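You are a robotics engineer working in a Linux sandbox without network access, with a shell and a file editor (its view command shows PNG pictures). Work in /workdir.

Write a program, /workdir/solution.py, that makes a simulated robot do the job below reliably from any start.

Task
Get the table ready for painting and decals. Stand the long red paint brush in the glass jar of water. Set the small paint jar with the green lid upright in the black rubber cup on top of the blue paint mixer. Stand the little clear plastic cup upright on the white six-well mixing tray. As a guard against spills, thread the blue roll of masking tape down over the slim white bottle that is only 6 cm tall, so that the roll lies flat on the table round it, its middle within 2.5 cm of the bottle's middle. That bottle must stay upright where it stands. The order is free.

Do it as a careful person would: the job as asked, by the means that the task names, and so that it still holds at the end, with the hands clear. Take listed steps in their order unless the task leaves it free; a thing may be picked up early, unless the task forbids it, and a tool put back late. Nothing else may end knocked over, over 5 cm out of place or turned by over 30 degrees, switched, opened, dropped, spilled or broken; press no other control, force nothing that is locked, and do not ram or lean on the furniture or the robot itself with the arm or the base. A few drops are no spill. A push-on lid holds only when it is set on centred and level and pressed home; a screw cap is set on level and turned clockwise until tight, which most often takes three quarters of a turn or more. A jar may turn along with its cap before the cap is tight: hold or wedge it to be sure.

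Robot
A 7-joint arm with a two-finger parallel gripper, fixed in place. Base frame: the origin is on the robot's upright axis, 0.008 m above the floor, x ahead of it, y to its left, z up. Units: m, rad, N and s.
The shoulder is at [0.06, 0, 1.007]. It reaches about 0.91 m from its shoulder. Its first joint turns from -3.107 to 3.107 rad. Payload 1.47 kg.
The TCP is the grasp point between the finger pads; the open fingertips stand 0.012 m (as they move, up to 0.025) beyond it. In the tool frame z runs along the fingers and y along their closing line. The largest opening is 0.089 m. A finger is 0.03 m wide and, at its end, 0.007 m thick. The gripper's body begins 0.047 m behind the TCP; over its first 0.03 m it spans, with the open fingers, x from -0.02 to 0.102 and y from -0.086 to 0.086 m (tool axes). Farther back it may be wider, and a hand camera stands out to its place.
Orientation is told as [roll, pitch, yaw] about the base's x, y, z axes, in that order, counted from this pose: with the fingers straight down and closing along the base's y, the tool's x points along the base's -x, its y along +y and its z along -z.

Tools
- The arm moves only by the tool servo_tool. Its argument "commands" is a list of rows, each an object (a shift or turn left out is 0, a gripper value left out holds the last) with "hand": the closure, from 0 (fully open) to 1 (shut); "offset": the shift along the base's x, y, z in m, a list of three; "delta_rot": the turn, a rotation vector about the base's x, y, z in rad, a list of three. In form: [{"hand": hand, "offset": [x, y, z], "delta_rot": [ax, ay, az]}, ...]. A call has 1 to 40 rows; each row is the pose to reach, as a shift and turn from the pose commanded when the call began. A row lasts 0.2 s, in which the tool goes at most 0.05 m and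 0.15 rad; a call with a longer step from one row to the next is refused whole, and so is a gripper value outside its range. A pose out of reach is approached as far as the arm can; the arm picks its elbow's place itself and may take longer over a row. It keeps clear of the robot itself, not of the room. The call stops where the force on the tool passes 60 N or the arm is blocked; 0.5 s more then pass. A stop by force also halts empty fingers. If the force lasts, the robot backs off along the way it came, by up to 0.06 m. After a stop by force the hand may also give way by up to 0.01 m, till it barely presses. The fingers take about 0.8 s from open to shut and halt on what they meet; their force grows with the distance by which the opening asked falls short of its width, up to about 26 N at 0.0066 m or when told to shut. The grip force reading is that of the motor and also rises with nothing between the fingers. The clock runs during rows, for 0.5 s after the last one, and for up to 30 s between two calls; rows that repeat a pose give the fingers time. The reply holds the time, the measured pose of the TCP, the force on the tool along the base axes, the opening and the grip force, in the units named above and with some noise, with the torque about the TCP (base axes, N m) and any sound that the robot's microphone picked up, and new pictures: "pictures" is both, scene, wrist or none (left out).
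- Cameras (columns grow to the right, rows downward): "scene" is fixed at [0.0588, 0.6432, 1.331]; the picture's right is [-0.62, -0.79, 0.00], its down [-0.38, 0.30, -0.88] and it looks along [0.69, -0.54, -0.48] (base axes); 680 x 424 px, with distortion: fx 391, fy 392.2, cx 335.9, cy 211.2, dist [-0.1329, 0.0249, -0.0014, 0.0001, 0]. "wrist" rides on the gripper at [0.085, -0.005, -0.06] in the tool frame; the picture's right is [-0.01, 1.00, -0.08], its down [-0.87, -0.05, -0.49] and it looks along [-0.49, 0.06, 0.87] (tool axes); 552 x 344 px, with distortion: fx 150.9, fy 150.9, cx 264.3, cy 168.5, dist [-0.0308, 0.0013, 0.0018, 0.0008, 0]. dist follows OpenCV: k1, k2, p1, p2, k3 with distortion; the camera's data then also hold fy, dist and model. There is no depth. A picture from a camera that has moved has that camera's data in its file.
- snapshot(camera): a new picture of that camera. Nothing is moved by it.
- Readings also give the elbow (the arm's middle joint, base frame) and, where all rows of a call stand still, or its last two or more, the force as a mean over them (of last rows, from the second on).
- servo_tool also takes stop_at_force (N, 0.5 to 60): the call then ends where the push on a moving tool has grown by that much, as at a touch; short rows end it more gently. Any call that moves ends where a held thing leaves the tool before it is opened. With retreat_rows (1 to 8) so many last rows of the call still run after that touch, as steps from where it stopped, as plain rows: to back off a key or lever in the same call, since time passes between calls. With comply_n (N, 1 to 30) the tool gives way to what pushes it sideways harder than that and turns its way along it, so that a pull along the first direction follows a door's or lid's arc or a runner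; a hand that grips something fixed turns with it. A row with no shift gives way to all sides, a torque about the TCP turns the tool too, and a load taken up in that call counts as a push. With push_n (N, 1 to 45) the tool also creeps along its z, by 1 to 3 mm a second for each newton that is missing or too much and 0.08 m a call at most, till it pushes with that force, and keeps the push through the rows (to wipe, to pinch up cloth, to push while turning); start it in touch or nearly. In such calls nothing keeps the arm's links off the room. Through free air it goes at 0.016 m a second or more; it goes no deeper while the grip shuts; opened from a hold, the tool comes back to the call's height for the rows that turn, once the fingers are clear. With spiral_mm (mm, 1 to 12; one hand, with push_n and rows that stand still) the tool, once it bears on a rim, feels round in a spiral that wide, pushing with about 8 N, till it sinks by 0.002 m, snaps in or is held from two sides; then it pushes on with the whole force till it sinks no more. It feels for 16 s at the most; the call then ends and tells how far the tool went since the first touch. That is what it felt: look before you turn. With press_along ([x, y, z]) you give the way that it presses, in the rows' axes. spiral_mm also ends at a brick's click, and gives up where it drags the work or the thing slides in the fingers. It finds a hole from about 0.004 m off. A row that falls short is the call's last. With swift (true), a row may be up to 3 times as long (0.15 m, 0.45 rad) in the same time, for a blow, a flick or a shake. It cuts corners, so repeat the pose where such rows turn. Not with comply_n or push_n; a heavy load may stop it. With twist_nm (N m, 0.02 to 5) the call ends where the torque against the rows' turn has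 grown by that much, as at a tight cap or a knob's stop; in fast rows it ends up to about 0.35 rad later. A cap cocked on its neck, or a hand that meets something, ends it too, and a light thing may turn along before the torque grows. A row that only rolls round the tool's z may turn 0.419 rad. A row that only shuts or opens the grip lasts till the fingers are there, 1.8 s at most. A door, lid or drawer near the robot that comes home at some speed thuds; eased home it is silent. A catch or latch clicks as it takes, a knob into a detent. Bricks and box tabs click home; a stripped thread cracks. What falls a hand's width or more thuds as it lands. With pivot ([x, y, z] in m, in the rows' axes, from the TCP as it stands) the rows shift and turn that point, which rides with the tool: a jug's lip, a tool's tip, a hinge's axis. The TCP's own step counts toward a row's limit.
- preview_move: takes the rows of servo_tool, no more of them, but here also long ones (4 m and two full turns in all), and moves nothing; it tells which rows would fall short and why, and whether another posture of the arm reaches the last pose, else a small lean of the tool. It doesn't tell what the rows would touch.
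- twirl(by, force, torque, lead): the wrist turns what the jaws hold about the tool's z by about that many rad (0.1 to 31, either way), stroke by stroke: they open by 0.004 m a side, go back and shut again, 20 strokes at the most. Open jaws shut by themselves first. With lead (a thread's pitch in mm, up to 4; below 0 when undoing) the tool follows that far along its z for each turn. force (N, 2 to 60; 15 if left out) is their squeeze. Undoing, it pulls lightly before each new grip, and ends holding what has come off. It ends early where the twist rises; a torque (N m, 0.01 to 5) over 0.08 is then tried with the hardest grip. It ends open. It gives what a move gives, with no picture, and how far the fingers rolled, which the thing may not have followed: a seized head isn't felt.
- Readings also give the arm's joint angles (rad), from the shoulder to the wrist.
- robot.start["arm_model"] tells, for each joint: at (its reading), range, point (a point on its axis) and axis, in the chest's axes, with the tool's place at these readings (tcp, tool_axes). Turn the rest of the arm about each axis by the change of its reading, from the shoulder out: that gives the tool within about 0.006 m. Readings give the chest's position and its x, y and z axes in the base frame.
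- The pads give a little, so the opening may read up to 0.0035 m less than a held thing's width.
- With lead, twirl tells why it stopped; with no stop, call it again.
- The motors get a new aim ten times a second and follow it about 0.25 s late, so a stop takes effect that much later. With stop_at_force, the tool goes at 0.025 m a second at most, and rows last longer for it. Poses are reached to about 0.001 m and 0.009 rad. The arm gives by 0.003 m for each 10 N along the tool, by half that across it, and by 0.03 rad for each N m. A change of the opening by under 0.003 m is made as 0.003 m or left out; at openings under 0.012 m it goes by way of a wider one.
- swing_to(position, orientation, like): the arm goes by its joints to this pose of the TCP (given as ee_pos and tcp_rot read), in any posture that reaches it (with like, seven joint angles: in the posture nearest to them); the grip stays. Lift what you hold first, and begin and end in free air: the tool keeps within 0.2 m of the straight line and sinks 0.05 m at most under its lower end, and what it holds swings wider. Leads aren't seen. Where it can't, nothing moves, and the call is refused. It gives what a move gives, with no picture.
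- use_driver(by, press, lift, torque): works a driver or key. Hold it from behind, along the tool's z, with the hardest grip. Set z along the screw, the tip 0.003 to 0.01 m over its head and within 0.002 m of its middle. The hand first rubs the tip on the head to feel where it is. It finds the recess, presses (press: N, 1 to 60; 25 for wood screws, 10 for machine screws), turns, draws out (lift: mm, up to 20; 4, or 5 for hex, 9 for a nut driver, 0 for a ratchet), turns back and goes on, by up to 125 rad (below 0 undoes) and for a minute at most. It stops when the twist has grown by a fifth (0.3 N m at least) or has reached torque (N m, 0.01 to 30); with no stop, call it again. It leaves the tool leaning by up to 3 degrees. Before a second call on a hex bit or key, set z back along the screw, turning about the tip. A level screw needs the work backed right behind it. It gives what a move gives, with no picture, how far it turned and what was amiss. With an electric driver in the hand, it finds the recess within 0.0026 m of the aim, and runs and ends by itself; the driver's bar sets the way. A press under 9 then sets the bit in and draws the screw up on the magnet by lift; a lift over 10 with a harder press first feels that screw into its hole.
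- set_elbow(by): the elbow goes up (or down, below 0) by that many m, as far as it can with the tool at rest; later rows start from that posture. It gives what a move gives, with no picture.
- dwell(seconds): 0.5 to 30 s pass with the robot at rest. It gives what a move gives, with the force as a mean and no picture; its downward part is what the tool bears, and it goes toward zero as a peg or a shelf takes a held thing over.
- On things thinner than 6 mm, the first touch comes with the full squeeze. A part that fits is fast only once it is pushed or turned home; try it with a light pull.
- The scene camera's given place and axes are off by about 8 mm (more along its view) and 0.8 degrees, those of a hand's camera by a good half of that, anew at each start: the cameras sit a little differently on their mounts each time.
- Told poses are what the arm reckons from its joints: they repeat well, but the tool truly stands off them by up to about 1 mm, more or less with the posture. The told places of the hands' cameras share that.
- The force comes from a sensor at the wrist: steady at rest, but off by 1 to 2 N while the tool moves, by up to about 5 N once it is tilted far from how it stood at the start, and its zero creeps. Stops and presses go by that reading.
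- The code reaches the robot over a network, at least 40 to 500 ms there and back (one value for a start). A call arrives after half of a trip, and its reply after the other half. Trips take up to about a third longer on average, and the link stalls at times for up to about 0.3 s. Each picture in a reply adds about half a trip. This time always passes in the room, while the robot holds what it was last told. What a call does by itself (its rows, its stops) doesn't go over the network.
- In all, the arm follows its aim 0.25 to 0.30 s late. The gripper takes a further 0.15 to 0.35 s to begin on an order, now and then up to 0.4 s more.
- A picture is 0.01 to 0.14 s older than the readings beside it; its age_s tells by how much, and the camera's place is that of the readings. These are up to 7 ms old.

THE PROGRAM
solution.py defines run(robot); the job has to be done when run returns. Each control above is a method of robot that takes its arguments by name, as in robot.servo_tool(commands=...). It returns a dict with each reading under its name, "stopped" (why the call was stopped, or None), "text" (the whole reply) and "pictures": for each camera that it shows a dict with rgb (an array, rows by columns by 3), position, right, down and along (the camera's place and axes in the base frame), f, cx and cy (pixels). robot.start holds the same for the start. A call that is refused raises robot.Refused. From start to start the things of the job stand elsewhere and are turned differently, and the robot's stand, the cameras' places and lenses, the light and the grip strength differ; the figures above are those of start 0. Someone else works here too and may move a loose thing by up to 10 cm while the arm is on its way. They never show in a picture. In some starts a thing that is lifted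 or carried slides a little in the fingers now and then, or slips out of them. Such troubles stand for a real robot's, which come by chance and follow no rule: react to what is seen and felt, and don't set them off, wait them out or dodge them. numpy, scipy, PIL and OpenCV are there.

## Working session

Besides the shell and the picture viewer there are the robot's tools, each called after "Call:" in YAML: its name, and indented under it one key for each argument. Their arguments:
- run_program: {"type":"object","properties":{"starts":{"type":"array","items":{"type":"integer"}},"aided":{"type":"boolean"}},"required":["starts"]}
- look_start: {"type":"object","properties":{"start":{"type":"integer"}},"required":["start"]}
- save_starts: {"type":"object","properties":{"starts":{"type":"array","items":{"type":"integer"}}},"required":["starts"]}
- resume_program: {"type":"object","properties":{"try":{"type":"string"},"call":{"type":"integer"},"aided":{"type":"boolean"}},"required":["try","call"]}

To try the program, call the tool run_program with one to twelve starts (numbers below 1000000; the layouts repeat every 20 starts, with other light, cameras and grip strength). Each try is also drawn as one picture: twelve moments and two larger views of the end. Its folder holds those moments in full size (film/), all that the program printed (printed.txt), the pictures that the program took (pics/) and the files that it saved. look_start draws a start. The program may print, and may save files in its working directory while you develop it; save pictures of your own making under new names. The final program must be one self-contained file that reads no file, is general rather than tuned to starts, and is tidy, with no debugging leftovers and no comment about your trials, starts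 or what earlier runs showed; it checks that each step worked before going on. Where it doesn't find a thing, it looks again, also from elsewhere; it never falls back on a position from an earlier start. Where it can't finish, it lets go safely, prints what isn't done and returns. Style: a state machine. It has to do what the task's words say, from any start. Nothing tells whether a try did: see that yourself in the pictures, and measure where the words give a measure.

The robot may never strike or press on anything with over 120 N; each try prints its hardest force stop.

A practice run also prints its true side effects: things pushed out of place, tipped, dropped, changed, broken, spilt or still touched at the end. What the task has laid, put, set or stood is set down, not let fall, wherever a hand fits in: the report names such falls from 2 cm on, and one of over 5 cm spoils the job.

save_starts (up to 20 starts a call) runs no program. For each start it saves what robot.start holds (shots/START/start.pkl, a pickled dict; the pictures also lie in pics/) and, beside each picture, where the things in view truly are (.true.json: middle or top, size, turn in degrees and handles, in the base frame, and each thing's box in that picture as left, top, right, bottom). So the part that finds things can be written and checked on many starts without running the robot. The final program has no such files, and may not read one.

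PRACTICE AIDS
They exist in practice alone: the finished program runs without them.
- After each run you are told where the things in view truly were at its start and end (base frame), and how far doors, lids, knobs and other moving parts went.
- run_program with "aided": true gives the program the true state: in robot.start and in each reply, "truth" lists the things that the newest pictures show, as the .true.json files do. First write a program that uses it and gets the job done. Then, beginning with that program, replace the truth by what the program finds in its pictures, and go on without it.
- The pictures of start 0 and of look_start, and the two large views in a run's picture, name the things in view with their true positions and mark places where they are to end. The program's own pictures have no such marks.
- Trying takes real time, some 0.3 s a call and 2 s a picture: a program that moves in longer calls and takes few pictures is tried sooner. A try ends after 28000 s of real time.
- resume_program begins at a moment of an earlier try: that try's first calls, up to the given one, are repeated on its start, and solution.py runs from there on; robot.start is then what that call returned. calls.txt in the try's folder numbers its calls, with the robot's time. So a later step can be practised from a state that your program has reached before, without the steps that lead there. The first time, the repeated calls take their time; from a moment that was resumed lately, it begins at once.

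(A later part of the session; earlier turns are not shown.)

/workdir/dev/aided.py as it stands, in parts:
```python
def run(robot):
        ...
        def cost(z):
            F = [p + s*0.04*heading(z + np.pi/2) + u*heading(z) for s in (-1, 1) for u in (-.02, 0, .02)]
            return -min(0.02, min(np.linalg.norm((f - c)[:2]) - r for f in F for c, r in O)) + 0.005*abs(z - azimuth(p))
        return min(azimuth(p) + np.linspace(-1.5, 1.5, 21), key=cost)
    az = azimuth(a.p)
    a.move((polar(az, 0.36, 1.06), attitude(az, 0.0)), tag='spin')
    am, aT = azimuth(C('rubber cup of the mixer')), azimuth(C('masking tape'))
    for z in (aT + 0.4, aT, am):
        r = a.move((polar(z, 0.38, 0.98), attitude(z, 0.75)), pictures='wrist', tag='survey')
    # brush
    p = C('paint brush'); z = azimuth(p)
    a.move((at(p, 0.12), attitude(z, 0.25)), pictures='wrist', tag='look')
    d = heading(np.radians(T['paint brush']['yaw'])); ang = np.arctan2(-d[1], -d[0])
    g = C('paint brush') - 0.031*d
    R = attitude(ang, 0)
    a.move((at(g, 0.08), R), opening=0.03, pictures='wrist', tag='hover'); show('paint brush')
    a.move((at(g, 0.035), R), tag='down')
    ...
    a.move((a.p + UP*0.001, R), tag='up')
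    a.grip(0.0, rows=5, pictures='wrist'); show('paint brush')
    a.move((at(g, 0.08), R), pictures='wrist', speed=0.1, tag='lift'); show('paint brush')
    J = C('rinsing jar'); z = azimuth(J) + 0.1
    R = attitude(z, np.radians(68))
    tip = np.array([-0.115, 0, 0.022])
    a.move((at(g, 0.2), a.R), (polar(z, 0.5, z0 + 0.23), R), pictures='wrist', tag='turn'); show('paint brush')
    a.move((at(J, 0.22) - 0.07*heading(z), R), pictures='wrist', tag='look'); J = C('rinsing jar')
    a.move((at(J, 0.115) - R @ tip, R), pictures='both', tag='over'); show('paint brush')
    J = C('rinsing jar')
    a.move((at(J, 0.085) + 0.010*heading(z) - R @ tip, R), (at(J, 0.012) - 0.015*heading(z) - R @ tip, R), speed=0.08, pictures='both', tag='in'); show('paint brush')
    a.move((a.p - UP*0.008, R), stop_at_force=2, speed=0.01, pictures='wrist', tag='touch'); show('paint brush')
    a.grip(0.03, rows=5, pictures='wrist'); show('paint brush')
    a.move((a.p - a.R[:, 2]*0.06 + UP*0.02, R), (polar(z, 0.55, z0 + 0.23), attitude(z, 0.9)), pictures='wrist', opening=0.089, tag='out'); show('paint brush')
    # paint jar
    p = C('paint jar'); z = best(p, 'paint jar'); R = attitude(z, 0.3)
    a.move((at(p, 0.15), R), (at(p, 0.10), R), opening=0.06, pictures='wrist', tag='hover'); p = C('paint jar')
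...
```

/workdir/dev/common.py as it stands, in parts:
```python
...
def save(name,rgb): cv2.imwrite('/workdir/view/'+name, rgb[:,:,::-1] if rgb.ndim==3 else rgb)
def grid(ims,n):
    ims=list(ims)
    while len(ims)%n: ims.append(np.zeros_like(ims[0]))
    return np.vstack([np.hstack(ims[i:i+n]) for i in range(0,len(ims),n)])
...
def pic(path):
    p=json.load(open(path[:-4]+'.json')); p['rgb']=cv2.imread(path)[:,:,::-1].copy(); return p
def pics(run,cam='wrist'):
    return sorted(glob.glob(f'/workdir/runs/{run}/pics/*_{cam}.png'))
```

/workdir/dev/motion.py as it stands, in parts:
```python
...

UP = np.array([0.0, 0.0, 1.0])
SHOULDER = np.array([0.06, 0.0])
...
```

View /workdir/runs/004_start0/film.png

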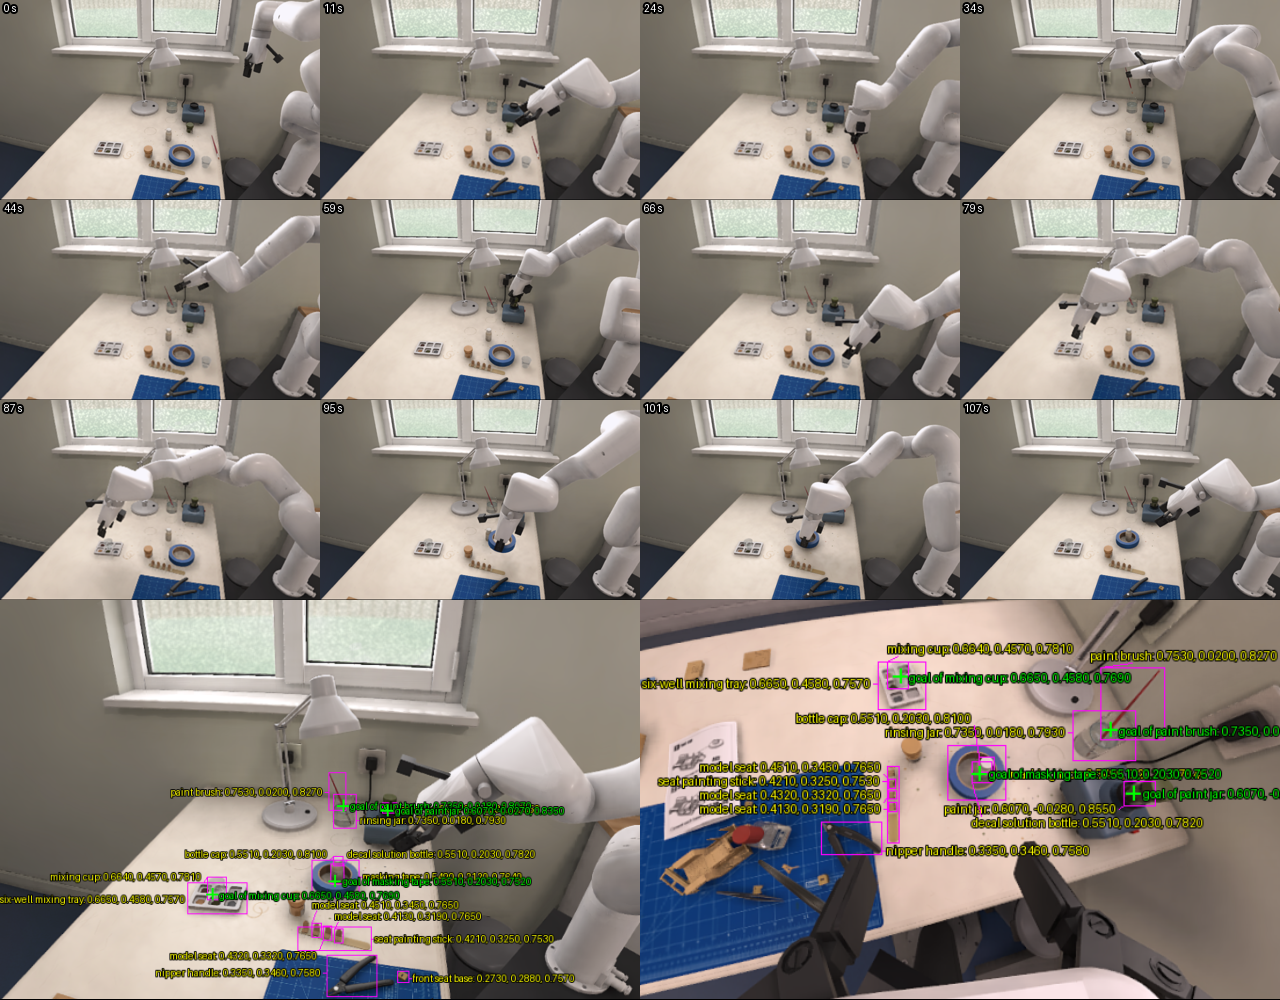

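```bash
cd /workdir; ls runs/004_start0; cd dev; python3 -c "
from common import *
P=pics('004_start0')
save('a.png',grid([pic(p)['rgb'][60:,90:460] for p in P[-16:]],4))
"
```

```text
calls.txt
film
film.png
log.jsonl
pics
printed.txt
solution.py
```

View /workdir/view/a.png

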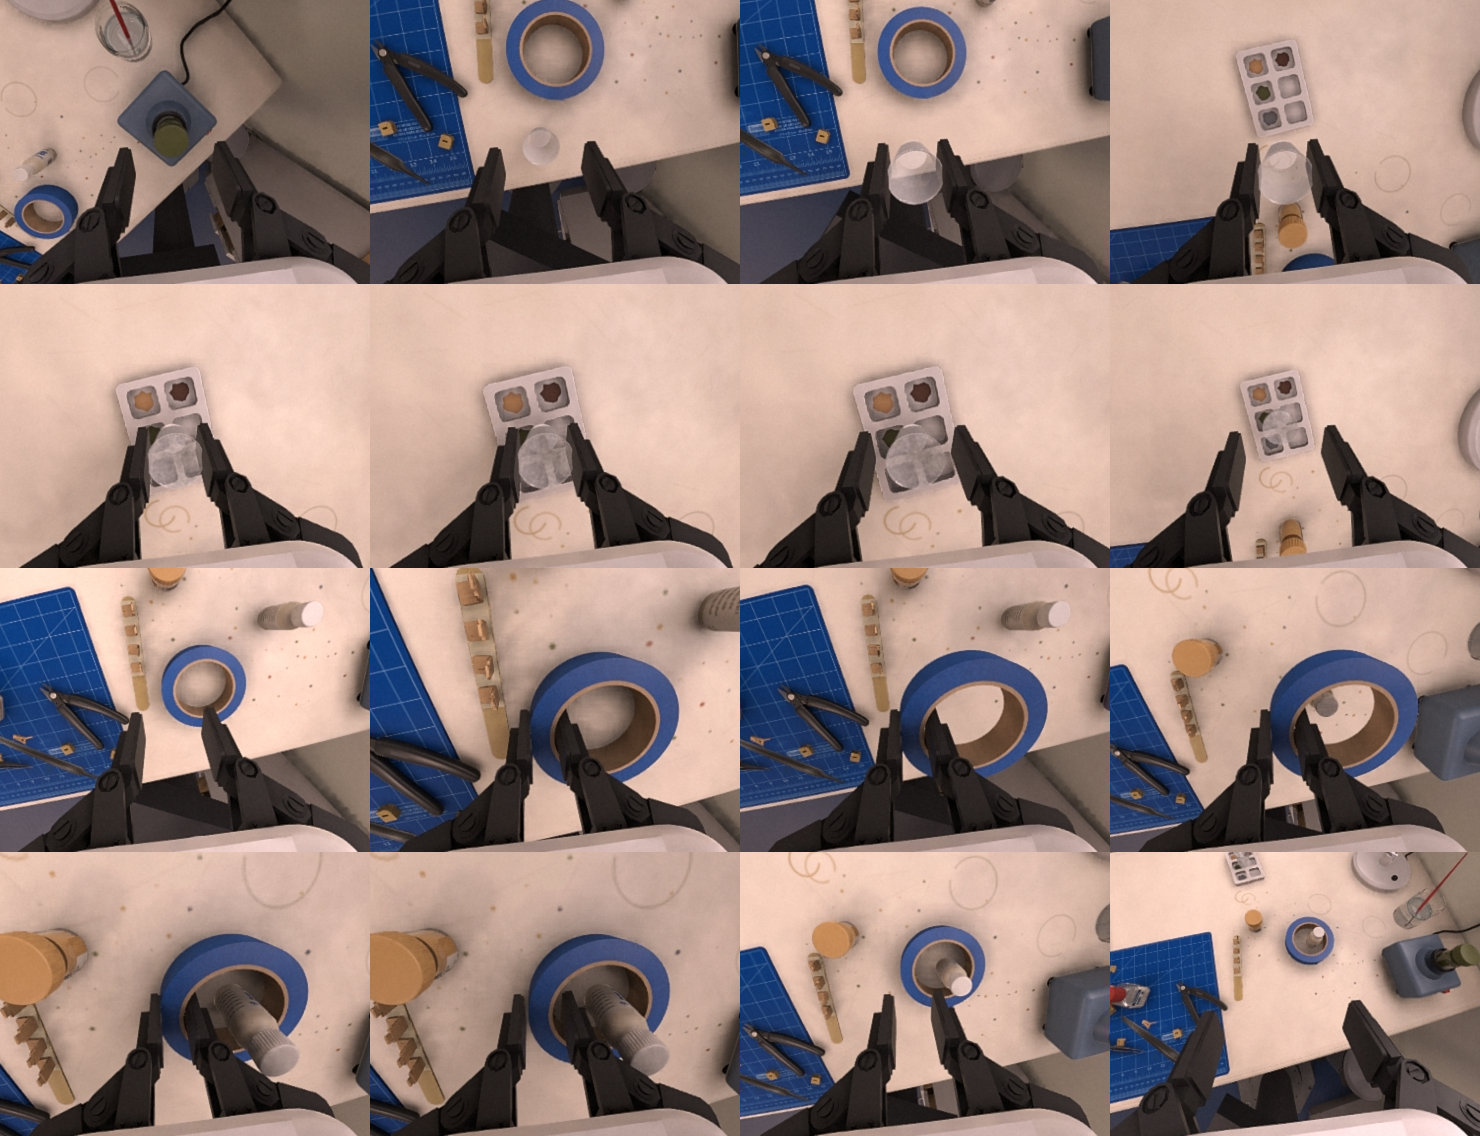

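```bash
cd /workdir && python3 - <<'E'
s=open('dev/motion.py').read()+open('dev/aided.py').read()
s=s.replace("UP = np.array","import builtins\ndef print(*a):\n    with open('out.txt','a') as f: builtins.print(*a, file=f)\nUP = np.array",1).replace("pictures='both'","pictures='wrist'")
open('solution.py','w').write(s)
E
```

```text
(no output)
```

Call:
run_program:
  starts: [1,2,5,7,9,11,12,13,15,19]
  aided: true

```text
start 1: the program ran to its end; ended at 100 s after 50 calls; force stops 0; side effects: none; picture: runs/005_start1/film.png
truly, at the start (base frame, m): paint brush middle [0.546, -0.085, 0.767], turned 140.0 degrees; rinsing jar middle [0.822, -0.023, 0.805], turned -58.0 degrees; paint jar middle [0.603, 0.053, 0.784], turned -62.0 degrees; rubber cup of the mixer top [0.674, -0.061, 0.847], turned -48.0 degrees; mixing cup middle [0.435, 0.103, 0.783], turned 158.0 degrees; six-well mixing tray middle [0.724, 0.414, 0.769], turned 169.0 degrees; masking tape middle [0.496, 0.196, 0.776], turned -48.0 degrees; decal solution bottle middle [0.615, 0.169, 0.794], turned -48.0 degrees; jar lid middle [0.603, 0.053, 0.802], turned -62.0 degrees; bottle cap middle [0.615, 0.169, 0.822], turned -48.0 degrees; mixer cup middle [0.674, -0.061, 0.846], slid to -0.0 (shut 0.0, open 0.004); front seat base middle [0.335, 0.248, 0.769], turned 14.0 degrees; model seat middle [0.455, 0.27, 0.777], turned 129.0 degrees; paint mixer middle [0.674, -0.061, 0.8], turned -48.0 degrees; model seat middle [0.474, 0.284, 0.777], turned 122.0 degrees; seat painting stick middle [0.463, 0.277, 0.765], turned 36.0 degrees
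truly, at the end (base frame, m): paint brush middle [0.546, -0.085, 0.767], turned 141.0 degrees; rinsing jar middle [0.822, -0.023, 0.805], turned -58.0 degrees; paint jar middle [0.675, -0.062, 0.867], turned -73.0 degrees; rubber cup of the mixer top [0.674, -0.061, 0.847], turned -48.0 degrees; mixing cup middle [0.723, 0.414, 0.793], turned 150.0 degrees; six-well mixing tray middle [0.724, 0.414, 0.769], turned 169.0 degrees; masking tape middle [0.615, 0.179, 0.776], turned -44.0 degrees; white work table top [0.327, 0.515, 0.764], turned -48.0 degrees; decal solution bottle middle [0.615, 0.168, 0.794], turned -48.0 degrees; model seat middle [0.418, 0.266, 0.777], turned 126.0 degrees; front seat base middle [0.335, 0.248, 0.769], turned 14.0 degrees; model seat middle [0.437, 0.278, 0.777], turned 119.0 degrees; seat painting stick middle [0.426, 0.271, 0.765], turned 33.0 degrees; model seat middle [0.456, 0.291, 0.777], turned 124.0 degrees; nipper handle middle [0.396, 0.307, 0.77], turned to -0.0 degrees (shut 0.0, open 19.0); bottle cap middle [0.615, 0.168, 0.822], turned -48.0 degrees
truly, parts that move: mixer cup slides from 0 (shut) to 4 (open) mm: -0 at the start, -0 to 0.2 on the way, -0 at the end; nipper handle turns from 0 (shut) to 19 (open) degrees: -0 at the start, -0 to -0 on the way, -0 at the end; mixer switch turns from -14 (shut) to 14 (open) degrees: -14 at the start, -14 to -14 on the way, -14 at the end; desk lamp switch slides from 0 (shut) to 2 (open) mm: -0 at the start, -0 to -0 on the way, -0 at the end

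start 2: the program ran to its end; ended at 102 s after 49 calls; force stops 0; side effects: brush red was dropped, not set down; picture: runs/005_start2/film.png
truly, at the start (base frame, m): paint brush middle [0.316, -0.249, 0.765], turned 80.0 degrees; rinsing jar middle [0.481, -0.598, 0.803], turned -95.0 degrees; paint jar middle [0.37, -0.401, 0.782], turned -107.0 degrees; rubber cup of the mixer top [0.361, -0.521, 0.845], turned -93.0 degrees; mixing cup middle [0.283, -0.144, 0.78], turned -140.0 degrees; six-well mixing tray middle [0.692, -0.207, 0.767], turned -90.0 degrees; masking tape middle [0.418, -0.214, 0.774], turned -93.0 degrees; white work table top [0.528, 0.131, 0.762], turned -93.0 degrees; decal solution bottle middle [0.483, -0.317, 0.792], turned -93.0 degrees; mixer cup middle [0.361, -0.521, 0.843], slid to -0.0 (shut 0.0, open 0.004); jar lid middle [0.37, -0.401, 0.8], turned -107.0 degrees; paint mixer middle [0.361, -0.521, 0.798], turned -93.0 degrees
truly, at the end (base frame, m): paint brush middle [0.495, -0.608, 0.836], turned 141.0 degrees; rinsing jar middle [0.481, -0.598, 0.803], turned -95.0 degrees; paint jar middle [0.362, -0.52, 0.865], turned -97.0 degrees; rubber cup of the mixer top [0.361, -0.521, 0.844], turned -93.0 degrees; mixing cup middle [0.283, -0.144, 0.78], turned -140.0 degrees; six-well mixing tray middle [0.692, -0.207, 0.767], turned -90.0 degrees; masking tape middle [0.489, -0.313, 0.774], turned -90.0 degrees; white work table top [0.528, 0.131, 0.762], turned -93.0 degrees; decal solution bottle middle [0.482, -0.317, 0.792], turned -92.0 degrees; bottle cap middle [0.482, -0.317, 0.82], turned -92.0 degrees; model seat middle [0.443, -0.132, 0.774], turned 84.0 degrees; model seat middle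 [0.466, -0.136, 0.774], turned 77.0 degrees; seat painting stick middle [0.453, -0.133, 0.763], turned -9.0 degrees; model seat middle [0.488, -0.14, 0.774], turned 82.0 degrees; jar lid middle [0.559, -0.201, 0.8], turned -78.0 degrees; model seat middle [0.511, -0.143, 0.774], turned 86.0 degrees
truly, parts that move: mixer cup slides from 0 (shut) to 4 (open) mm: -0 at the start, -0 to -0 on the way, -0 at the end; nipper handle turns from 0 (shut) to 19 (open) degrees: -0 at the start, -0 to -0 on the way, -0 at the end; mixer switch turns from -14 (shut) to 14 (open) degrees: -14 at the start, -14 to -14 on the way, -14 at the end; desk lamp switch slides from 0 (shut) to 2 (open) mm: -0 at the start, -0 to -0 on the way, -0 at the end

start 5: the program ran to its end; ended at 94 s after 49 calls; force stops 0; side effects: none; picture: runs/005_start5/film.png
truly, at the start (base frame, m): paint brush middle [0.45, 0.034, 0.773], turned 138.0 degrees; rinsing jar middle [0.764, -0.033, 0.811], turned -37.0 degrees; paint jar middle [0.544, 0.046, 0.79], turned -44.0 degrees; rubber cup of the mixer top [0.63, -0.058, 0.853], turned -50.0 degrees; mixing cup middle [0.338, 0.136, 0.789], turned -29.0 degrees; six-well mixing tray middle [0.678, 0.379, 0.775], turned -138.0 degrees; masking tape middle [0.463, 0.206, 0.783], turned -50.0 degrees; white work table top [0.308, 0.532, 0.77], turned -50.0 degrees; decal solution bottle middle [0.58, 0.174, 0.8], turned -50.0 degrees; brush cap middle [0.305, 0.451, 0.809], turned 14.0 degrees; jar lid middle [0.557, 0.311, 0.808], turned -35.0 degrees; model seat middle [0.448, 0.308, 0.783], turned 132.0 degrees; model seat middle [0.431, 0.293, 0.783], turned 127.0 degrees; nipper handle middle [0.368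, 0.321, 0.776], turned to -0.0 degrees (shut 0.0, open 19.0); model seat middle [0.466, 0.323, 0.783], turned 136.0 degrees; model seat middle [0.414, 0.278, 0.783], turned 134.0 degrees
truly, at the end (base frame, m): paint brush middle [0.782, -0.031, 0.845], turned -177.0 degrees; rinsing jar middle [0.764, -0.033, 0.811], turned -37.0 degrees; paint jar middle [0.63, -0.058, 0.873], turned -56.0 degrees; rubber cup of the mixer top [0.63, -0.058, 0.853], turned -50.0 degrees; mixing cup middle [0.678, 0.379, 0.799], turned -24.0 degrees; six-well mixing tray middle [0.679, 0.379, 0.775], turned -138.0 degrees; masking tape middle [0.509, 0.244, 0.783], turned -56.0 degrees; white work table top [0.308, 0.532, 0.77], turned -50.0 degrees; decal solution bottle middle [0.58, 0.174, 0.8], turned -50.0 degrees; model seat middle [0.414, 0.278, 0.783], turned 134.0 degrees; bottle cap middle [0.58, 0.174, 0.828], turned -50.0 degrees; model seat middle [0.431, 0.293, 0.783], turned 127.0 degrees; seat painting stick middle [0.421, 0.285, 0.771], turned 41.0 degrees; front seat base middle [0.304, 0.265, 0.775], turned 12.0 degrees; model seat middle [0.449, 0.308, 0.783], turned 132.0 degrees; nipper handle middle [0.368, 0.321, 0.776], turned to -0.0 degrees (shut 0.0, open 19.0)
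truly, parts that move: nipper handle turns from 0 (shut) to 19 (open) degrees: -0 at the start, -0 to -0 on the way, -0 at the end; mixer cup slides from 0 (shut) to 4 (open) mm: -0 at the start, -0 to 0.6 on the way, -0 at the end; mixer switch turns from -14 (shut) to 14 (open) degrees: -14 at the start, -14 to -14 on the way, -14 at the end; desk lamp switch slides from 0 (shut) to 2 (open) mm: -0 at the start, -0 to -0 on the way, -0 at the end

start 7: the program ran to its end; ended at 113 s after 50 calls; force stops 0; side effects: seat tipped; seat was pushed out of place; picture: runs/005_start7/film.png
truly, at the start (base frame, m): paint brush middle [0.466, 0.094, 0.765], turned -44.0 degrees; rinsing jar middle [0.748, 0.114, 0.803], turned -29.0 degrees; paint jar middle [0.539, 0.14, 0.782], turned -31.0 degrees; rubber cup of the mixer top [0.627, 0.06, 0.845], turned -42.0 degrees; mixing cup middle [0.46, 0.178, 0.781], turned -60.0 degrees; six-well mixing tray middle [0.569, 0.552, 0.767], turned 64.0 degrees; masking tape middle [0.423, 0.297, 0.775], turned -42.0 degrees; white work table top [0.223, 0.598, 0.762], turned -42.0 degrees; decal solution bottle middle [0.545, 0.282, 0.792], turned -42.0 degrees; brush cap middle [0.232, 0.517, 0.801], turned 22.0 degrees; front seat base middle [0.258, 0.333, 0.767], turned 20.0 degrees; front seat base middle [0.228, 0.398, 0.767], turned 55.0 degrees; sprue nippers middle [0.281, 0.411, 0.768], turned -42.0 degrees; half-round file middle [0.189, 0.416, 0.767], turned -86.0 degrees; nipper handle middle [0.313, 0.398, 0.768], turned to -0.0 degrees (shut 0.0, open 19.0); spare wheel carrier middle [0.207, 0.457, 0.765], turned -42.0 degrees
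truly, at the end (base frame, m): paint brush middle [0.765, 0.119, 0.837], turned -164.0 degrees; rinsing jar middle [0.748, 0.114, 0.803], turned -29.0 degrees; paint jar middle [0.627, 0.06, 0.865], turned 2.0 degrees; rubber cup of the mixer top [0.627, 0.06, 0.845], turned -42.0 degrees; mixing cup middle [0.569, 0.553, 0.791], turned -37.0 degrees; six-well mixing tray middle [0.569, 0.553, 0.767], turned 64.0 degrees; masking tape middle [0.543, 0.29, 0.775], turned -39.0 degrees; white work table top [0.223, 0.598, 0.762], turned -42.0 degrees; decal solution bottle middle [0.545, 0.282, 0.792], turned -42.0 degrees; model seat middle [0.383, 0.364, 0.77], turned 136.0 degrees; front seat base middle [0.258, 0.333, 0.767], turned 20.0 degrees; bottle cap middle [0.545, 0.282, 0.82], turned -42.0 degrees; model seat middle [0.388, 0.391, 0.775], turned 126.0 degrees; seat painting stick middle [0.378, 0.383, 0.763], turned 40.0 degrees; nipper handle middle [0.313, 0.398, 0.768], turned to -0.0 degrees (shut 0.0, open 19.0); model seat middle [0.406, 0.406, 0.775], turned 131.0 degrees
truly, parts that move: nipper handle turns from 0 (shut) to 19 (open) degrees: -0 at the start, -0 to -0 on the way, -0 at the end; mixer cup slides from 0 (shut) to 4 (open) mm: -0 at the start, -0 to 0.2 on the way, -0 at the end; mixer switch turns from -14 (shut) to 14 (open) degrees: -14 at the start, -14 to -14 on the way, -14 at the end; desk lamp switch slides from 0 (shut) to 2 (open) mm: -0 at the start, -0 to -0 on the way, -0 at the end

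start 9: the program ran to its end; ended at 97 s after 50 calls; force stops 0; side effects: none; picture: runs/005_start9/film.png
truly, at the start (base frame, m): paint brush middle [0.333, 0.3, 0.763], turned -19.0 degrees; rinsing jar middle [0.558, 0.478, 0.8], turned -19.0 degrees; paint jar middle [0.376, 0.377, 0.78], turned 1.0 degrees; rubber cup of the mixer top [0.492, 0.357, 0.842], turned -5.0 degrees; mixing cup middle [0.093, 0.301, 0.778], turned -155.0 degrees; six-well mixing tray middle [0.227, 0.722, 0.764], turned -114.0 degrees; masking tape middle [0.186, 0.421, 0.771], turned -5.0 degrees; decal solution bottle middle [0.291, 0.483, 0.79], turned -5.0 degrees; jar lid middle [0.177, 0.562, 0.797], turned 10.0 degrees; model seat middle [0.104, 0.475, 0.772], turned 179.0 degrees; model seat middle [0.106, 0.498, 0.772], turned 172.0 degrees; brush cap middle [-0.099, 0.48, 0.798], turned 59.0 degrees; model seat middle [0.107, 0.521, 0.772], turned 177.0 degrees; model seat middle [0.109, 0.544, 0.772], turned -179.0 degrees; nipper handle middle [0.037, 0.434, 0.766], turned to -0.0 degrees (shut 0.0, open 19.0); seat painting stick middle [0.104, 0.485, 0.76], turned 86.0 degrees
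truly, at the end (base frame, m): paint brush middle [0.571, 0.491, 0.834], turned -132.0 degrees; rinsing jar middle [0.558, 0.478, 0.8], turned -19.0 degrees; paint jar middle [0.491, 0.357, 0.863], turned 34.0 degrees; rubber cup of the mixer top [0.492, 0.357, 0.842], turned -5.0 degrees; mixing cup middle [0.229, 0.723, 0.788], turned -162.0 degrees; six-well mixing tray middle [0.227, 0.722, 0.764], turned -114.0 degrees; masking tape middle [0.284, 0.487, 0.771], turned -2.0 degrees; white work table top [-0.156, 0.539, 0.759], turned -5.0 degrees; decal solution bottle middle [0.295, 0.482, 0.79], turned -4.0 degrees; bottle cap middle [0.295, 0.482, 0.817], turned -4.0 degrees; model seat middle [0.104, 0.475, 0.772], turned 179.0 degrees; front seat base middle [0.033, 0.349, 0.765], turned 57.0 degrees; model seat middle [0.106, 0.498, 0.772], turned 172.0 degrees; seat painting stick middle [0.104, 0.485, 0.76], turned 86.0 degrees; nipper handle middle [0.037, 0.434, 0.766], turned to -0.0 degrees (shut 0.0, open 19.0); jar lid middle [0.177, 0.562, 0.797], turned 10.0 degrees
truly, parts that move: nipper handle turns from 0 (shut) to 19 (open) degrees: -0 at the start, -0 to -0 on the way, -0 at the end; mixer cup slides from 0 (shut) to 4 (open) mm: -0 at the start, -0 to 0.6 on the way, -0 at the end; mixer switch turns from -14 (shut) to 14 (open) degrees: -14 at the start, -14 to -14 on the way, -14 at the end; desk lamp switch slides from 0 (shut) to 2 (open) mm: -0 at the start, -0 to -0 on the way, -0 at the end

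start 11: the program ran to its end; ended at 93 s after 49 calls; force stops 0; side effects: decal set tipped; seat tipped; cup tipped; seat was pushed out of place; decal set was pushed out of place; picture: runs/005_start11/film.png
truly, at the start (base frame, m): paint brush middle [0.449, 0.032, 0.761], turned 123.0 degrees; rinsing jar middle [0.759, 0.019, 0.798], turned -53.0 degrees; paint jar middle [0.531, 0.078, 0.778], turned -59.0 degrees; rubber cup of the mixer top [0.617, -0.025, 0.84], turned -44.0 degrees; mixing cup middle [0.328, 0.159, 0.776], turned 11.0 degrees; six-well mixing tray middle [0.515, 0.483, 0.762], turned 117.0 degrees; masking tape middle [0.422, 0.22, 0.77], turned -44.0 degrees; white work table top [0.234, 0.528, 0.758], turned -44.0 degrees; decal solution bottle middle [0.543, 0.201, 0.788], turned -44.0 degrees; jar lid middle [0.506, 0.334, 0.795], turned -29.0 degrees; model seat middle [0.395, 0.307, 0.77], turned 126.0 degrees; model seat middle [0.377, 0.292, 0.77], turned 133.0 degrees; model seat middle [0.412, 0.321, 0.77], turned 131.0 degrees; model seat middle [0.43, 0.336, 0.77], turned 135.0 degrees; seat painting stick middle [0.384, 0.299, 0.758], turned 40.0 degrees; nipper handle middle [0.316, 0.325, 0.764], turned to -0.0 degrees (shut 0.0, open 19.0)
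truly, at the end (base frame, m): paint brush middle [0.776, 0.022, 0.832], turned -173.0 degrees; rinsing jar middle [0.759, 0.019, 0.798], turned -53.0 degrees; paint jar middle [0.617, -0.025, 0.861], turned -71.0 degrees; rubber cup of the mixer top [0.617, -0.025, 0.84], turned -44.0 degrees; mixing cup middle [0.385, 0.071, 0.774], turned 35.0 degrees; six-well mixing tray middle [0.515, 0.483, 0.762], turned 117.0 degrees; masking tape middle [0.545, 0.212, 0.785], turned -41.0 degrees; white work table top [0.234, 0.528, 0.758], turned -44.0 degrees; decal solution bottle middle [0.585, 0.18, 0.771], turned 82.0 degrees; model seat middle [0.378, 0.296, 0.766], turned 117.0 degrees; model seat middle [0.395, 0.307, 0.77], turned 126.0 degrees; seat painting stick middle [0.385, 0.299, 0.758], turned 40.0 degrees; model seat middle [0.412, 0.322, 0.77], turned 131.0 degrees; jar lid middle [0.506, 0.334, 0.795], turned -29.0 degrees; model seat middle [0.43, 0.336, 0.77], turned 135.0 degrees; front seat base middle [0.258, 0.262, 0.763], turned 18.0 degrees
truly, parts that move: nipper handle turns from 0 (shut) to 19 (open) degrees: -0 at the start, -0 to -0 on the way, -0 at the end; mixer cup slides from 0 (shut) to 4 (open) mm: -0 at the start, -0 to -0 on the way, -0 at the end; mixer switch turns from -14 (shut) to 14 (open) degrees: -14 at the start, -14 to -14 on the way, -14 at the end; desk lamp switch slides from 0 (shut) to 2 (open) mm: -0 at the start, -0 to -0 on the way, -0 at the end

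start 12: the program ran to its end; ended at 111 s after 49 calls; force stops 0; side effects: seat tipped; seat was pushed out of place; picture: runs/005_start12/film.png
truly, at the start (base frame, m): paint brush middle [0.242, 0.3, 0.767], turned 156.0 degrees; rinsing jar middle [0.482, 0.532, 0.805], turned 11.0 degrees; paint jar middle [0.299, 0.416, 0.785], turned -14.0 degrees; rubber cup of the mixer top [0.425, 0.395, 0.847], turned 1.0 degrees; mixing cup middle [0.041, 0.335, 0.783], turned -107.0 degrees; six-well mixing tray middle [-0.014, 0.737, 0.769], turned -38.0 degrees; masking tape middle [0.114, 0.431, 0.777], turned 1.0 degrees; white work table top [-0.237, 0.517, 0.764], turned 1.0 degrees; decal solution bottle middle [0.213, 0.502, 0.795], turned 1.0 degrees; brush cap middle [-0.175, 0.463, 0.803], turned 64.0 degrees; nipper handle middle [-0.036, 0.43, 0.771], turned to -0.0 degrees (shut 0.0, open 19.0); sprue nippers middle [-0.068, 0.418, 0.771], turned 1.0 degrees; cement bottle middle [-0.175, 0.463, 0.793], turned 64.0 degrees; front seat base middle [-0.098, 0.372, 0.77], turned 98.0 degrees; model seat middle [0.031, 0.45, 0.777], turned 178.0 degrees; model seat middle [0.033, 0.473, 0.777], turned 171.0 degrees
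truly, at the end (base frame, m): paint brush middle [0.491, 0.547, 0.839], turned -122.0 degrees; rinsing jar middle [0.482, 0.532, 0.805], turned 11.0 degrees; paint jar middle [0.426, 0.394, 0.867], turned 8.0 degrees; rubber cup of the mixer top [0.425, 0.395, 0.847], turned 1.0 degrees; mixing cup middle [-0.013, 0.736, 0.793], turned -105.0 degrees; six-well mixing tray middle [-0.014, 0.737, 0.769], turned -38.0 degrees; masking tape middle [0.207, 0.505, 0.777], turned 3.0 degrees; white work table top [-0.237, 0.517, 0.764], turned 1.0 degrees; decal solution bottle middle [0.213, 0.502, 0.795], turned 1.0 degrees; bottle cap middle [0.213, 0.502, 0.822], turned 1.0 degrees; model seat middle [0.001, 0.438, 0.773], turned 163.0 degrees; model seat middle [0.007, 0.475, 0.777], turned 171.0 degrees; seat painting stick middle [0.006, 0.462, 0.765], turned 85.0 degrees; front seat base middle [-0.032, 0.345, 0.77], turned 63.0 degrees; model seat middle [0.009, 0.498, 0.777], turned 176.0 degrees; nipper handle middle [-0.036, 0.43, 0.771], turned to -0.0 degrees (shut 0.0, open 19.0)
truly, parts that move: nipper handle turns from 0 (shut) to 19 (open) degrees: -0 at the start, -0 to -0 on the way, -0 at the end; mixer cup slides from 0 (shut) to 4 (open) mm: -0 at the start, -0 to 0.2 on the way, -0 at the end; mixer switch turns from -14 (shut) to 14 (open) degrees: -14 at the start, -14 to -14 on the way, -14 at the end; desk lamp switch slides from 0 (shut) to 2 (open) mm: -0 at the start, -0 to -0 on the way, -0 at the end

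start 13: the program ran to its end; ended at 103 s after 50 calls; force stops 0; side effects: seat tipped; seat was pushed out of place; picture: runs/005_start13/film.png
truly, at the start (base frame, m): paint brush middle [0.381, 0.082, 0.762], turned 123.0 degrees; rinsing jar middle [0.749, 0.059, 0.8], turned -25.0 degrees; paint jar middle [0.546, 0.091, 0.779], turned -59.0 degrees; rubber cup of the mixer top [0.626, -0.001, 0.842], turned -41.0 degrees; mixing cup middle [0.305, 0.2, 0.778], turned 14.0 degrees; six-well mixing tray middle [0.621, 0.493, 0.764], turned -8.0 degrees; masking tape middle [0.428, 0.235, 0.771], turned -123.0 degrees; white work table top [0.215, 0.532, 0.759], turned -41.0 degrees; decal solution bottle middle [0.541, 0.22, 0.789], turned -41.0 degrees; mixer cup middle [0.626, -0.001, 0.841], slid to -0.0 (shut 0.0, open 0.004); jar lid middle [0.546, 0.091, 0.797], turned -59.0 degrees; bottle cap middle [0.541, 0.22, 0.817], turned -41.0 degrees; paint mixer middle [0.626, -0.001, 0.795], turned -41.0 degrees; paint mixer plug middle [0.814, -0.087, 0.899], turned -131.0 degrees; model seat middle [0.376, 0.306, 0.772], turned 135.0 degrees; desk lamp middle [0.755, 0.188, 0.987], turned -91.0 degrees
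truly, at the end (base frame, m): paint brush middle [0.767, 0.06, 0.834], turned -169.0 degrees; rinsing jar middle [0.749, 0.059, 0.8], turned -25.0 degrees; paint jar middle [0.625, -0.001, 0.862], turned -35.0 degrees; rubber cup of the mixer top [0.626, -0.001, 0.842], turned -41.0 degrees; mixing cup middle [0.621, 0.493, 0.788], turned 15.0 degrees; six-well mixing tray middle [0.621, 0.493, 0.764], turned -8.0 degrees; masking tape middle [0.542, 0.226, 0.771], turned -120.0 degrees; white work table top [0.215, 0.532, 0.759], turned -41.0 degrees; decal solution bottle middle [0.543, 0.216, 0.789], turned -42.0 degrees; bottle cap middle [0.543, 0.216, 0.817], turned -42.0 degrees; model seat middle [0.387, 0.295, 0.767], turned 179.0 degrees; model seat middle [0.393, 0.322, 0.772], turned 128.0 degrees; seat painting stick middle [0.383, 0.313, 0.76], turned 42.0 degrees; model seat middle [0.41, 0.337, 0.772], turned 133.0 degrees; front seat base middle [0.253, 0.267, 0.764], turned 21.0 degrees; jar lid middle [0.496, 0.352, 0.797], turned -26.0 degrees
truly, parts that move: mixer cup slides from 0 (shut) to 4 (open) mm: -0 at the start, -0 to 0.3 on the way, -0 at the end; nipper handle turns from 0 (shut) to 19 (open) degrees: -0 at the start, -0 to -0 on the way, -0 at the end; mixer switch turns from -14 (shut) to 14 (open) degrees: -14 at the start, -14 to -14 on the way, -14 at the end; desk lamp switch slides from 0 (shut) to 2 (open) mm: -0 at the start, -0 to -0 on the way, -0 at the end

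start 15: the program ran to its end; ended at 116 s after 49 calls; force stops 0; side effects: none; picture: runs/005_start15/film.png
truly, at the start (base frame, m): paint brush middle [0.298, -0.249, 0.77], turned 115.0 degrees; rinsing jar middle [0.516, -0.546, 0.807], turned -92.0 degrees; paint jar middle [0.392, -0.35, 0.787], turned -77.0 degrees; rubber cup of the mixer top [0.396, -0.482, 0.849], turned -90.0 degrees; mixing cup middle [0.405, -0.297, 0.785], turned 110.0 degrees; six-well mixing tray middle [0.709, -0.062, 0.771], turned -107.0 degrees; masking tape middle [0.436, -0.172, 0.779], turned -90.0 degrees; white work table top [0.526, 0.178, 0.766], turned -90.0 degrees; decal solution bottle middle [0.506, -0.272, 0.797], turned -90.0 degrees; mixer switch middle [0.334, -0.511, 0.798], turned to -14.0 degrees (shut -14.0, open 14.0); mixer cup middle [0.396, -0.482, 0.848], slid to -0.0 (shut 0.0, open 0.004); jar lid middle [0.392, -0.35, 0.804], turned -77.0 degrees; paint mixer middle [0.396, -0.482, 0.803], turned -90.0 degrees
truly, at the end (base frame, m): paint brush middle [0.53, -0.558, 0.841], turned 137.0 degrees; rinsing jar middle [0.516, -0.546, 0.807], turned -92.0 degrees; paint jar middle [0.395, -0.483, 0.87], turned -43.0 degrees; rubber cup of the mixer top [0.396, -0.482, 0.849], turned -90.0 degrees; mixing cup middle [0.709, -0.061, 0.795], turned 145.0 degrees; six-well mixing tray middle [0.709, -0.062, 0.771], turned -107.0 degrees; masking tape middle [0.512, -0.267, 0.779], turned -86.0 degrees; white work table top [0.526, 0.178, 0.766], turned -90.0 degrees; decal solution bottle middle [0.505, -0.274, 0.797], turned -90.0 degrees; bottle cap middle [0.505, -0.274, 0.824], turned -90.0 degrees; model seat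 middle [0.456, -0.084, 0.779], turned 85.0 degrees; model seat middle [0.479, -0.087, 0.779], turned 78.0 degrees; seat painting stick middle [0.466, -0.085, 0.767], turned -8.0 degrees; model seat middle [0.502, -0.091, 0.779], turned 83.0 degrees; jar lid middle [0.576, -0.152, 0.804], turned -75.0 degrees; model seat middle [0.525, -0.094, 0.779], turned 87.0 degrees
truly, parts that move: mixer switch turns from -14 (shut) to 14 (open) degrees: -14 at the start, -14 to -14 on the way, -14 at the end; mixer cup slides from 0 (shut) to 4 (open) mm: -0 at the start, -0 to 0.1 on the way, -0 at the end; nipper handle turns from 0 (shut) to 19 (open) degrees: -0 at the start, -0 to -0 on the way, -0 at the end; desk lamp switch slides from 0 (shut) to 2 (open) mm: -0 at the start, -0 to -0 on the way, -0 at the end

start 19: the program crashed; ended at 3 s after 2 calls; force stops 0; side effects: none; picture: runs/005_start19/film.png
truly, at the start (base frame, m): paint brush middle [0.368, 0.173, 0.764], turned 141.0 degrees; rinsing jar middle [0.781, -0.011, 0.802], turned -47.0 degrees; paint jar middle [0.549, 0.059, 0.782], turned -59.0 degrees; rubber cup of the mixer top [0.636, -0.045, 0.844], turned -51.0 degrees; mixing cup middle [0.518, 0.109, 0.78], turned 111.0 degrees; six-well mixing tray middle [0.688, 0.376, 0.766], turned 42.0 degrees; masking tape middle [0.472, 0.221, 0.774], turned -51.0 degrees; decal solution bottle middle [0.589, 0.188, 0.792], turned -51.0 degrees; jar lid middle [0.549, 0.059, 0.799], turned -59.0 degrees; mixer cup middle [0.636, -0.045, 0.843], slid to -0.0 (shut 0.0, open 0.004); paint mixer middle [0.636, -0.045, 0.798], turned -51.0 degrees; bottle cap middle [0.589, 0.188, 0.819], turned -51.0 degrees; front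 seat base middle [0.314, 0.283, 0.767], turned 11.0 degrees; model seat middle [0.436, 0.298, 0.774], turned 126.0 degrees
truly, at the end (base frame, m): paint brush middle [0.368, 0.173, 0.764], turned 141.0 degrees; rinsing jar middle [0.781, -0.011, 0.802], turned -47.0 degrees; paint jar middle [0.549, 0.059, 0.782], turned -59.0 degrees; rubber cup of the mixer top [0.636, -0.045, 0.844], turned -51.0 degrees; mixing cup middle [0.518, 0.109, 0.78], turned 111.0 degrees; six-well mixing tray middle [0.688, 0.376, 0.766], turned 42.0 degrees; masking tape middle [0.472, 0.221, 0.774], turned -51.0 degrees; decal solution bottle middle [0.589, 0.188, 0.792], turned -51.0 degrees; jar lid middle [0.549, 0.059, 0.799], turned -59.0 degrees; mixer cup middle [0.636, -0.045, 0.843], slid to -0.0 (shut 0.0, open 0.004); mixer switch middle [0.607, -0.107, 0.793], turned to -14.0 degrees (shut -14.0, open 14.0); paint mixer middle [0.636, -0.045, 0.798], turned -51.0 degrees; bottle cap middle [0.589, 0.188, 0.819], turned -51.0 degrees; model seat middle [0.436, 0.298, 0.774], turned 126.0 degrees; front seat base middle [0.314, 0.283, 0.767], turned 11.0 degrees
truly, parts that move: mixer cup slides from 0 (shut) to 4 (open) mm: -0 at the start, -0 to -0 on the way, -0 at the end; mixer switch turns from -14 (shut) to 14 (open) degrees: -14 at the start, -14 to -14 on the way, -14 at the end
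Traceback (most recent call last):
  File "solution.py", line 84, in run
    a.move((polar(az, 0.36, 1.06), attitude(az, 0.0)), tag='spin')
    ~~~~~~^^^^^^^^^^^^^^^^^^^^^^^^^^^^^^^^^^^^^^^^^^^^^^^^^^^^^^^^
  File "solution.py", line 61, in move
    r = self.take(self.robot.servo_tool(commands=rows, **k))
                  ~~~~~~~~~~~~~~~~~~~~~^^^^^^^^^^^^^^^^^^^^
Refused: row 1 steps farther than a row can; nothing moved
```

```bash
cd /workdir/runs; f(){ sed -E 's/q=\[[^]]*\]//; s/ +/ /g; s/stopped in row ([0-9]+): the force on the tool changed.*/TOUCH/' | cut -c1-190; }; echo 19; cat 005_start19/out.txt; echo 1; sed -n 6,16p 005_start1/out.txt | f; echo 2; sed -n '12,24p' 005_start2/out.txt | f;  grep -A4 "grip 0.0380" 005_start2/out.txt | f; echo 5; tail -15 005_start5/out.txt | head -8| f; echo 11; grep -A8 "grip 0.0380" 005_start11/out.txt | f;  tail -15 005_start11/out.txt | head -9 | f; grep -h "stopped" */out.txt | sed -E 's/.*stopped in row [0-9]+//' | sort | uniq -c; grep -A1 "grip 0.0345" 005*/out.txt | grep -o "start[0-9]*\|w=.* g=[0-9.]*" | paste - - - -
```

```text
19
1
hover t=15.7 err=[-1.2 0.8 -0.7] rot=0.008 F=[-0.2, -0.1, 0.0] w=0.03 g=0.1 
 > paint brush [ 0.546 -0.085 0.003] tilt 1 yaw 140.0 in tool [-0.03 -0.0005 0.0761] tcp h 0.0793
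down t=16.8 err=[0.1 0.4 0.5] rot=0.006 F=[0.1, 0.1, 0.0] w=0.03 g=0.1 
touch t=18.7 err=[-0.1 -0.7 9.3] rot=0.007 F=[-0.2, 0.1, -0.1] w=0.03 g=0.1 TOUCH
 > paint brush [ 0.546 -0.085 0.003] tilt 1 yaw 140.0 in tool [-0.0313 -0.0003 0.0243] tcp h 0.0273
up t=19.5 err=[ 0.5 0.4 -0.1] rot=0.007 F=[0.0, 0.1, 0.0] w=0.03 g=0.0 
grip 0.0000 t=22.2 F=[0.5, -0.4, 2.0] w=0.0 g=21.1 
 > paint brush [ 0.547 -0.084 0.003] tilt 1 yaw 141.0 in tool [-0.0315 -0.0019 0.0261] tcp h 0.0292
lift t=23.5 err=[-0.6 0.3 -0.6] rot=0.007 F=[0.2, 0.0, -0.5] w=0.0 g=20.7 
 > paint brush [ 0.546 -0.085 0.003] tilt 30 yaw 141.0 in tool [-0.0304 -0.0006 0.0763] tcp h 0.0794
turn t=27.3 err=[ 0.2 0.1 -1.1] rot=0.009 F=[0.6, 0.0, -0.3] w=0.0 g=20.5 
2
grip 0.0000 t=23.4 F=[0.0, 0.1, 0.5] w=0.0049 g=20.3 
 > paint brush [ 0.315 -0.249 0.003] tilt 1 yaw 80.0 in tool [-0.0312 0.0005 0.0226] tcp h 0.0256
lift t=24.9 err=[0.1 0. 0.1] rot=0.005 F=[-0.3, 0.5, -0.4] w=0.0049 g=19.8 
 > paint brush [ 0.316 -0.249 0.058] tilt 1 yaw 80.0 in tool [-0.0308 0.0001 0.0223] tcp h 0.0801
turn t=28.9 err=[-0.2 -0.6 -0.1] rot=0.006 F=[0.6, -0.3, -0.3] w=0.0049 g=20.1 
 > paint brush [ 0.393 -0.386 0.193] tilt 67 yaw 132.0 in tool [-0.0307 -0. 0.0226] tcp h 0.2299
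look t=30.9 err=[ 0.7 0.6 -0.3] rot=0.007 F=[-0.1, 0.6, 0.3] w=0.0049 g=20.1 
over t=32.5 err=[-8.4 10. -0.8] rot=0.004 F=[-0.4, -0.1, 0.2] w=0.0049 g=19.9 
 > paint brush [ 0.493 -0.612 0.192] tilt 67 yaw 132.0 in tool [-0.0312 0.0002 0.022 ] tcp h 0.2291
in t=33.7 err=[ 1.5 -1.3 102. ] rot=0.004 F=[-0.3, 0.1, 0.6] w=0.0049 g=20.2 
 > paint brush [ 0.494 -0.612 0.191] tilt 67 yaw 132.0 in tool [-0.0317 -0.0004 0.0229] tcp h 0.2289
touch t=35.7 err=[ 0.1 0.3 -0.5] rot=0.004 F=[-0.1, 0.0, 0.0] w=0.0049 g=20.4 
 > paint brush [ 0.494 -0.612 0.183] tilt 67 yaw 132.0 in tool [-0.0311 -0.0001 0.0228] tcp h 0.2204
grip 0.0380 t=66.7 F=[-0.2, 0.2, 0.1] w=0.0383 g=0.1 
grip 0.0345 t=68.1 F=[-0.2, 0.2, 0.1] w=0.0344 g=0.1 
lift t=69.2 err=[-0.2 0.5 43.9] rot=0.004 F=[-0.3, 0.0, 0.2] w=0.0344 g=0.0 
 > mixing cup [ 0.283 -0.144 0.018] tilt 0 yaw -140.0 in tool [-0.0559 0.0006 0.1348] tcp h 0.1639
look t=72.0 err=[ 0.7 -0.7 -0.1] rot=0.006 F=[-0.2, -0.1, 0.4] w=0.0344 g=0.0 
5
grip 0.0000 t=82.5 F=[-0.2, 0.2, 0.1] w=0.024 g=21.4 stopped in row 1: the held thing left the tool; the commanded pose is now the measured one
 > masking tape [0.507 0.24 0.013] tilt 0 yaw -57.0 in tool [0.0503 0.0397 0.0295] tcp h 0.0324
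lift t=83.8 err=[0.3 0.5 1.4] rot=0.003 F=[-0.2, 0.2, 0.1] w=0.024 g=21.5 
 > masking tape [0.507 0.24 0.013] tilt 0 yaw -57.0 in tool [0.033 0.0401 0.112 ] tcp h 0.1164
over t=85.3 err=[ 0.1 -0.4 -0.3] rot=0.008 F=[0.0, 0.4, -0.3] w=0.024 g=21.9 
 > masking tape [0.507 0.24 0.013] tilt 0 yaw -57.0 in tool [-0.0551 -0.0429 0.0922] tcp h 0.1147
down t=87.5 err=[ 3.4 1.9 10.4] rot=0.012 F=[-2.0, -1.1, 15.1] w=0.024 g=21.9 
touch t=88.6 err=[-0.2 -0.1 27.8] rot=0.015 F=[-0.7, -0.1, 2.3] w=0.0237 g=22.2 TOUCH
11
grip 0.0380 t=62.3 F=[0.3, -0.7, 0.5] w=0.0379 g=0.0 
grip 0.0345 t=63.5 F=[0.2, -0.7, 0.5] w=0.034 g=0.1 
lift t=64.5 err=[-0.3 -0.4 0. ] rot=0.006 F=[-0.2, -0.3, 1.0] w=0.034 g=0.0 
 > mixing cup [0.385 0.071 0.016] tilt 82 yaw 35.0 in tool [-0.0364 0.1042 0.098 ] tcp h 0.12
look t=66.9 err=[ 1. 0.8 -0.7] rot=0.008 F=[0.1, -0.7, 0.3] w=0.034 g=0.1 
over t=68.5 err=[-0.7 0.3 0.4] rot=0.007 F=[0.1, -0.7, 0.5] w=0.034 g=0.1 
 > mixing cup [0.385 0.071 0.016] tilt 82 yaw 35.0 in tool [-0.3746 0.1862 -0.1099] tcp h 0.0604
touch t=71.3 err=[ 0.6 -0.4 0.7] rot=0.004 F=[0.1, -0.9, 0.6] w=0.034 g=0.0 
 > mixing cup [0.385 0.071 0.016] tilt 82 yaw 35.0 in tool [-0.3657 0.1882 -0.1277] tcp h 0.0407
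grip 0.0000 t=81.2 F=[0.3, -0.1, 0.6] w=0.0196 g=26.2 
 > masking tape [0.423 0.224 0.012] tilt 0 yaw -42.0 in tool [-0.0012 0.0439 0.02 ] tcp h 0.0318
lift t=82.4 err=[-0.6 -0.1 0.1] rot=0.004 F=[-0.1, -0.4, -0.5] w=0.0216 g=26.8 
 > masking tape [0.423 0.227 0.082] tilt 15 yaw -39.0 in tool [-0.0017 0.0416 0.0333] tcp h 0.1151
over t=83.8 err=[ 1. -0.3 -0.8] rot=0.004 F=[0.0, -0.1, -0.7] w=0.0216 g=27.4 
 > masking tape [0.546 0.208 0.081] tilt 15 yaw -39.0 in tool [-0.0012 0.041 0.0338] tcp h 0.1142
down t=85.9 err=[0.9 2. 6.2] rot=0.027 F=[-1.1, -0.2, 7.6] w=0.0204 g=27.3 
touch t=87.8 err=[ 0.9 0.7 14.6] rot=0.023 F=[-0.1, -0.3, -0.4] w=0.0211 g=27.2 TOUCH
 > masking tape [0.544 0.212 0.028] tilt 18 yaw -41.0 in tool [0.0005 0.0437 0.0128] tcp h 0.0396
      8 : the force on the tool changed by as much as was ask 
     27 : the force on the tool changed by as much as was aske 
      1 : the held thing left the tool; the commanded pose is now the measured one
start1	w=0.0384 g=9.0	start1	w=0.038 g=9.7
start11	w=0.034 g=0.1	start11	w=0.034 g=0.0
start12	w=0.0384 g=7.3	start12	w=0.0384 g=7.4
start13	w=0.0375 g=8.2	start13	w=0.0375 g=8.4
start15	w=0.0374 g=11.0	start15	w=0.0374 g=10.5
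start2	w=0.0344 g=0.1	start2	w=0.0344 g=0.0
start5	w=0.0384 g=9.9	start5	w=0.0384 g=9.7
start7	w=0.0384 g=7.4	start7	w=0.0384 g=7.6
start9	w=0.0379 g=7.4	start9	w=0.0379 g=7.0cat: 005_start19/out.txt: No such file or directory
```

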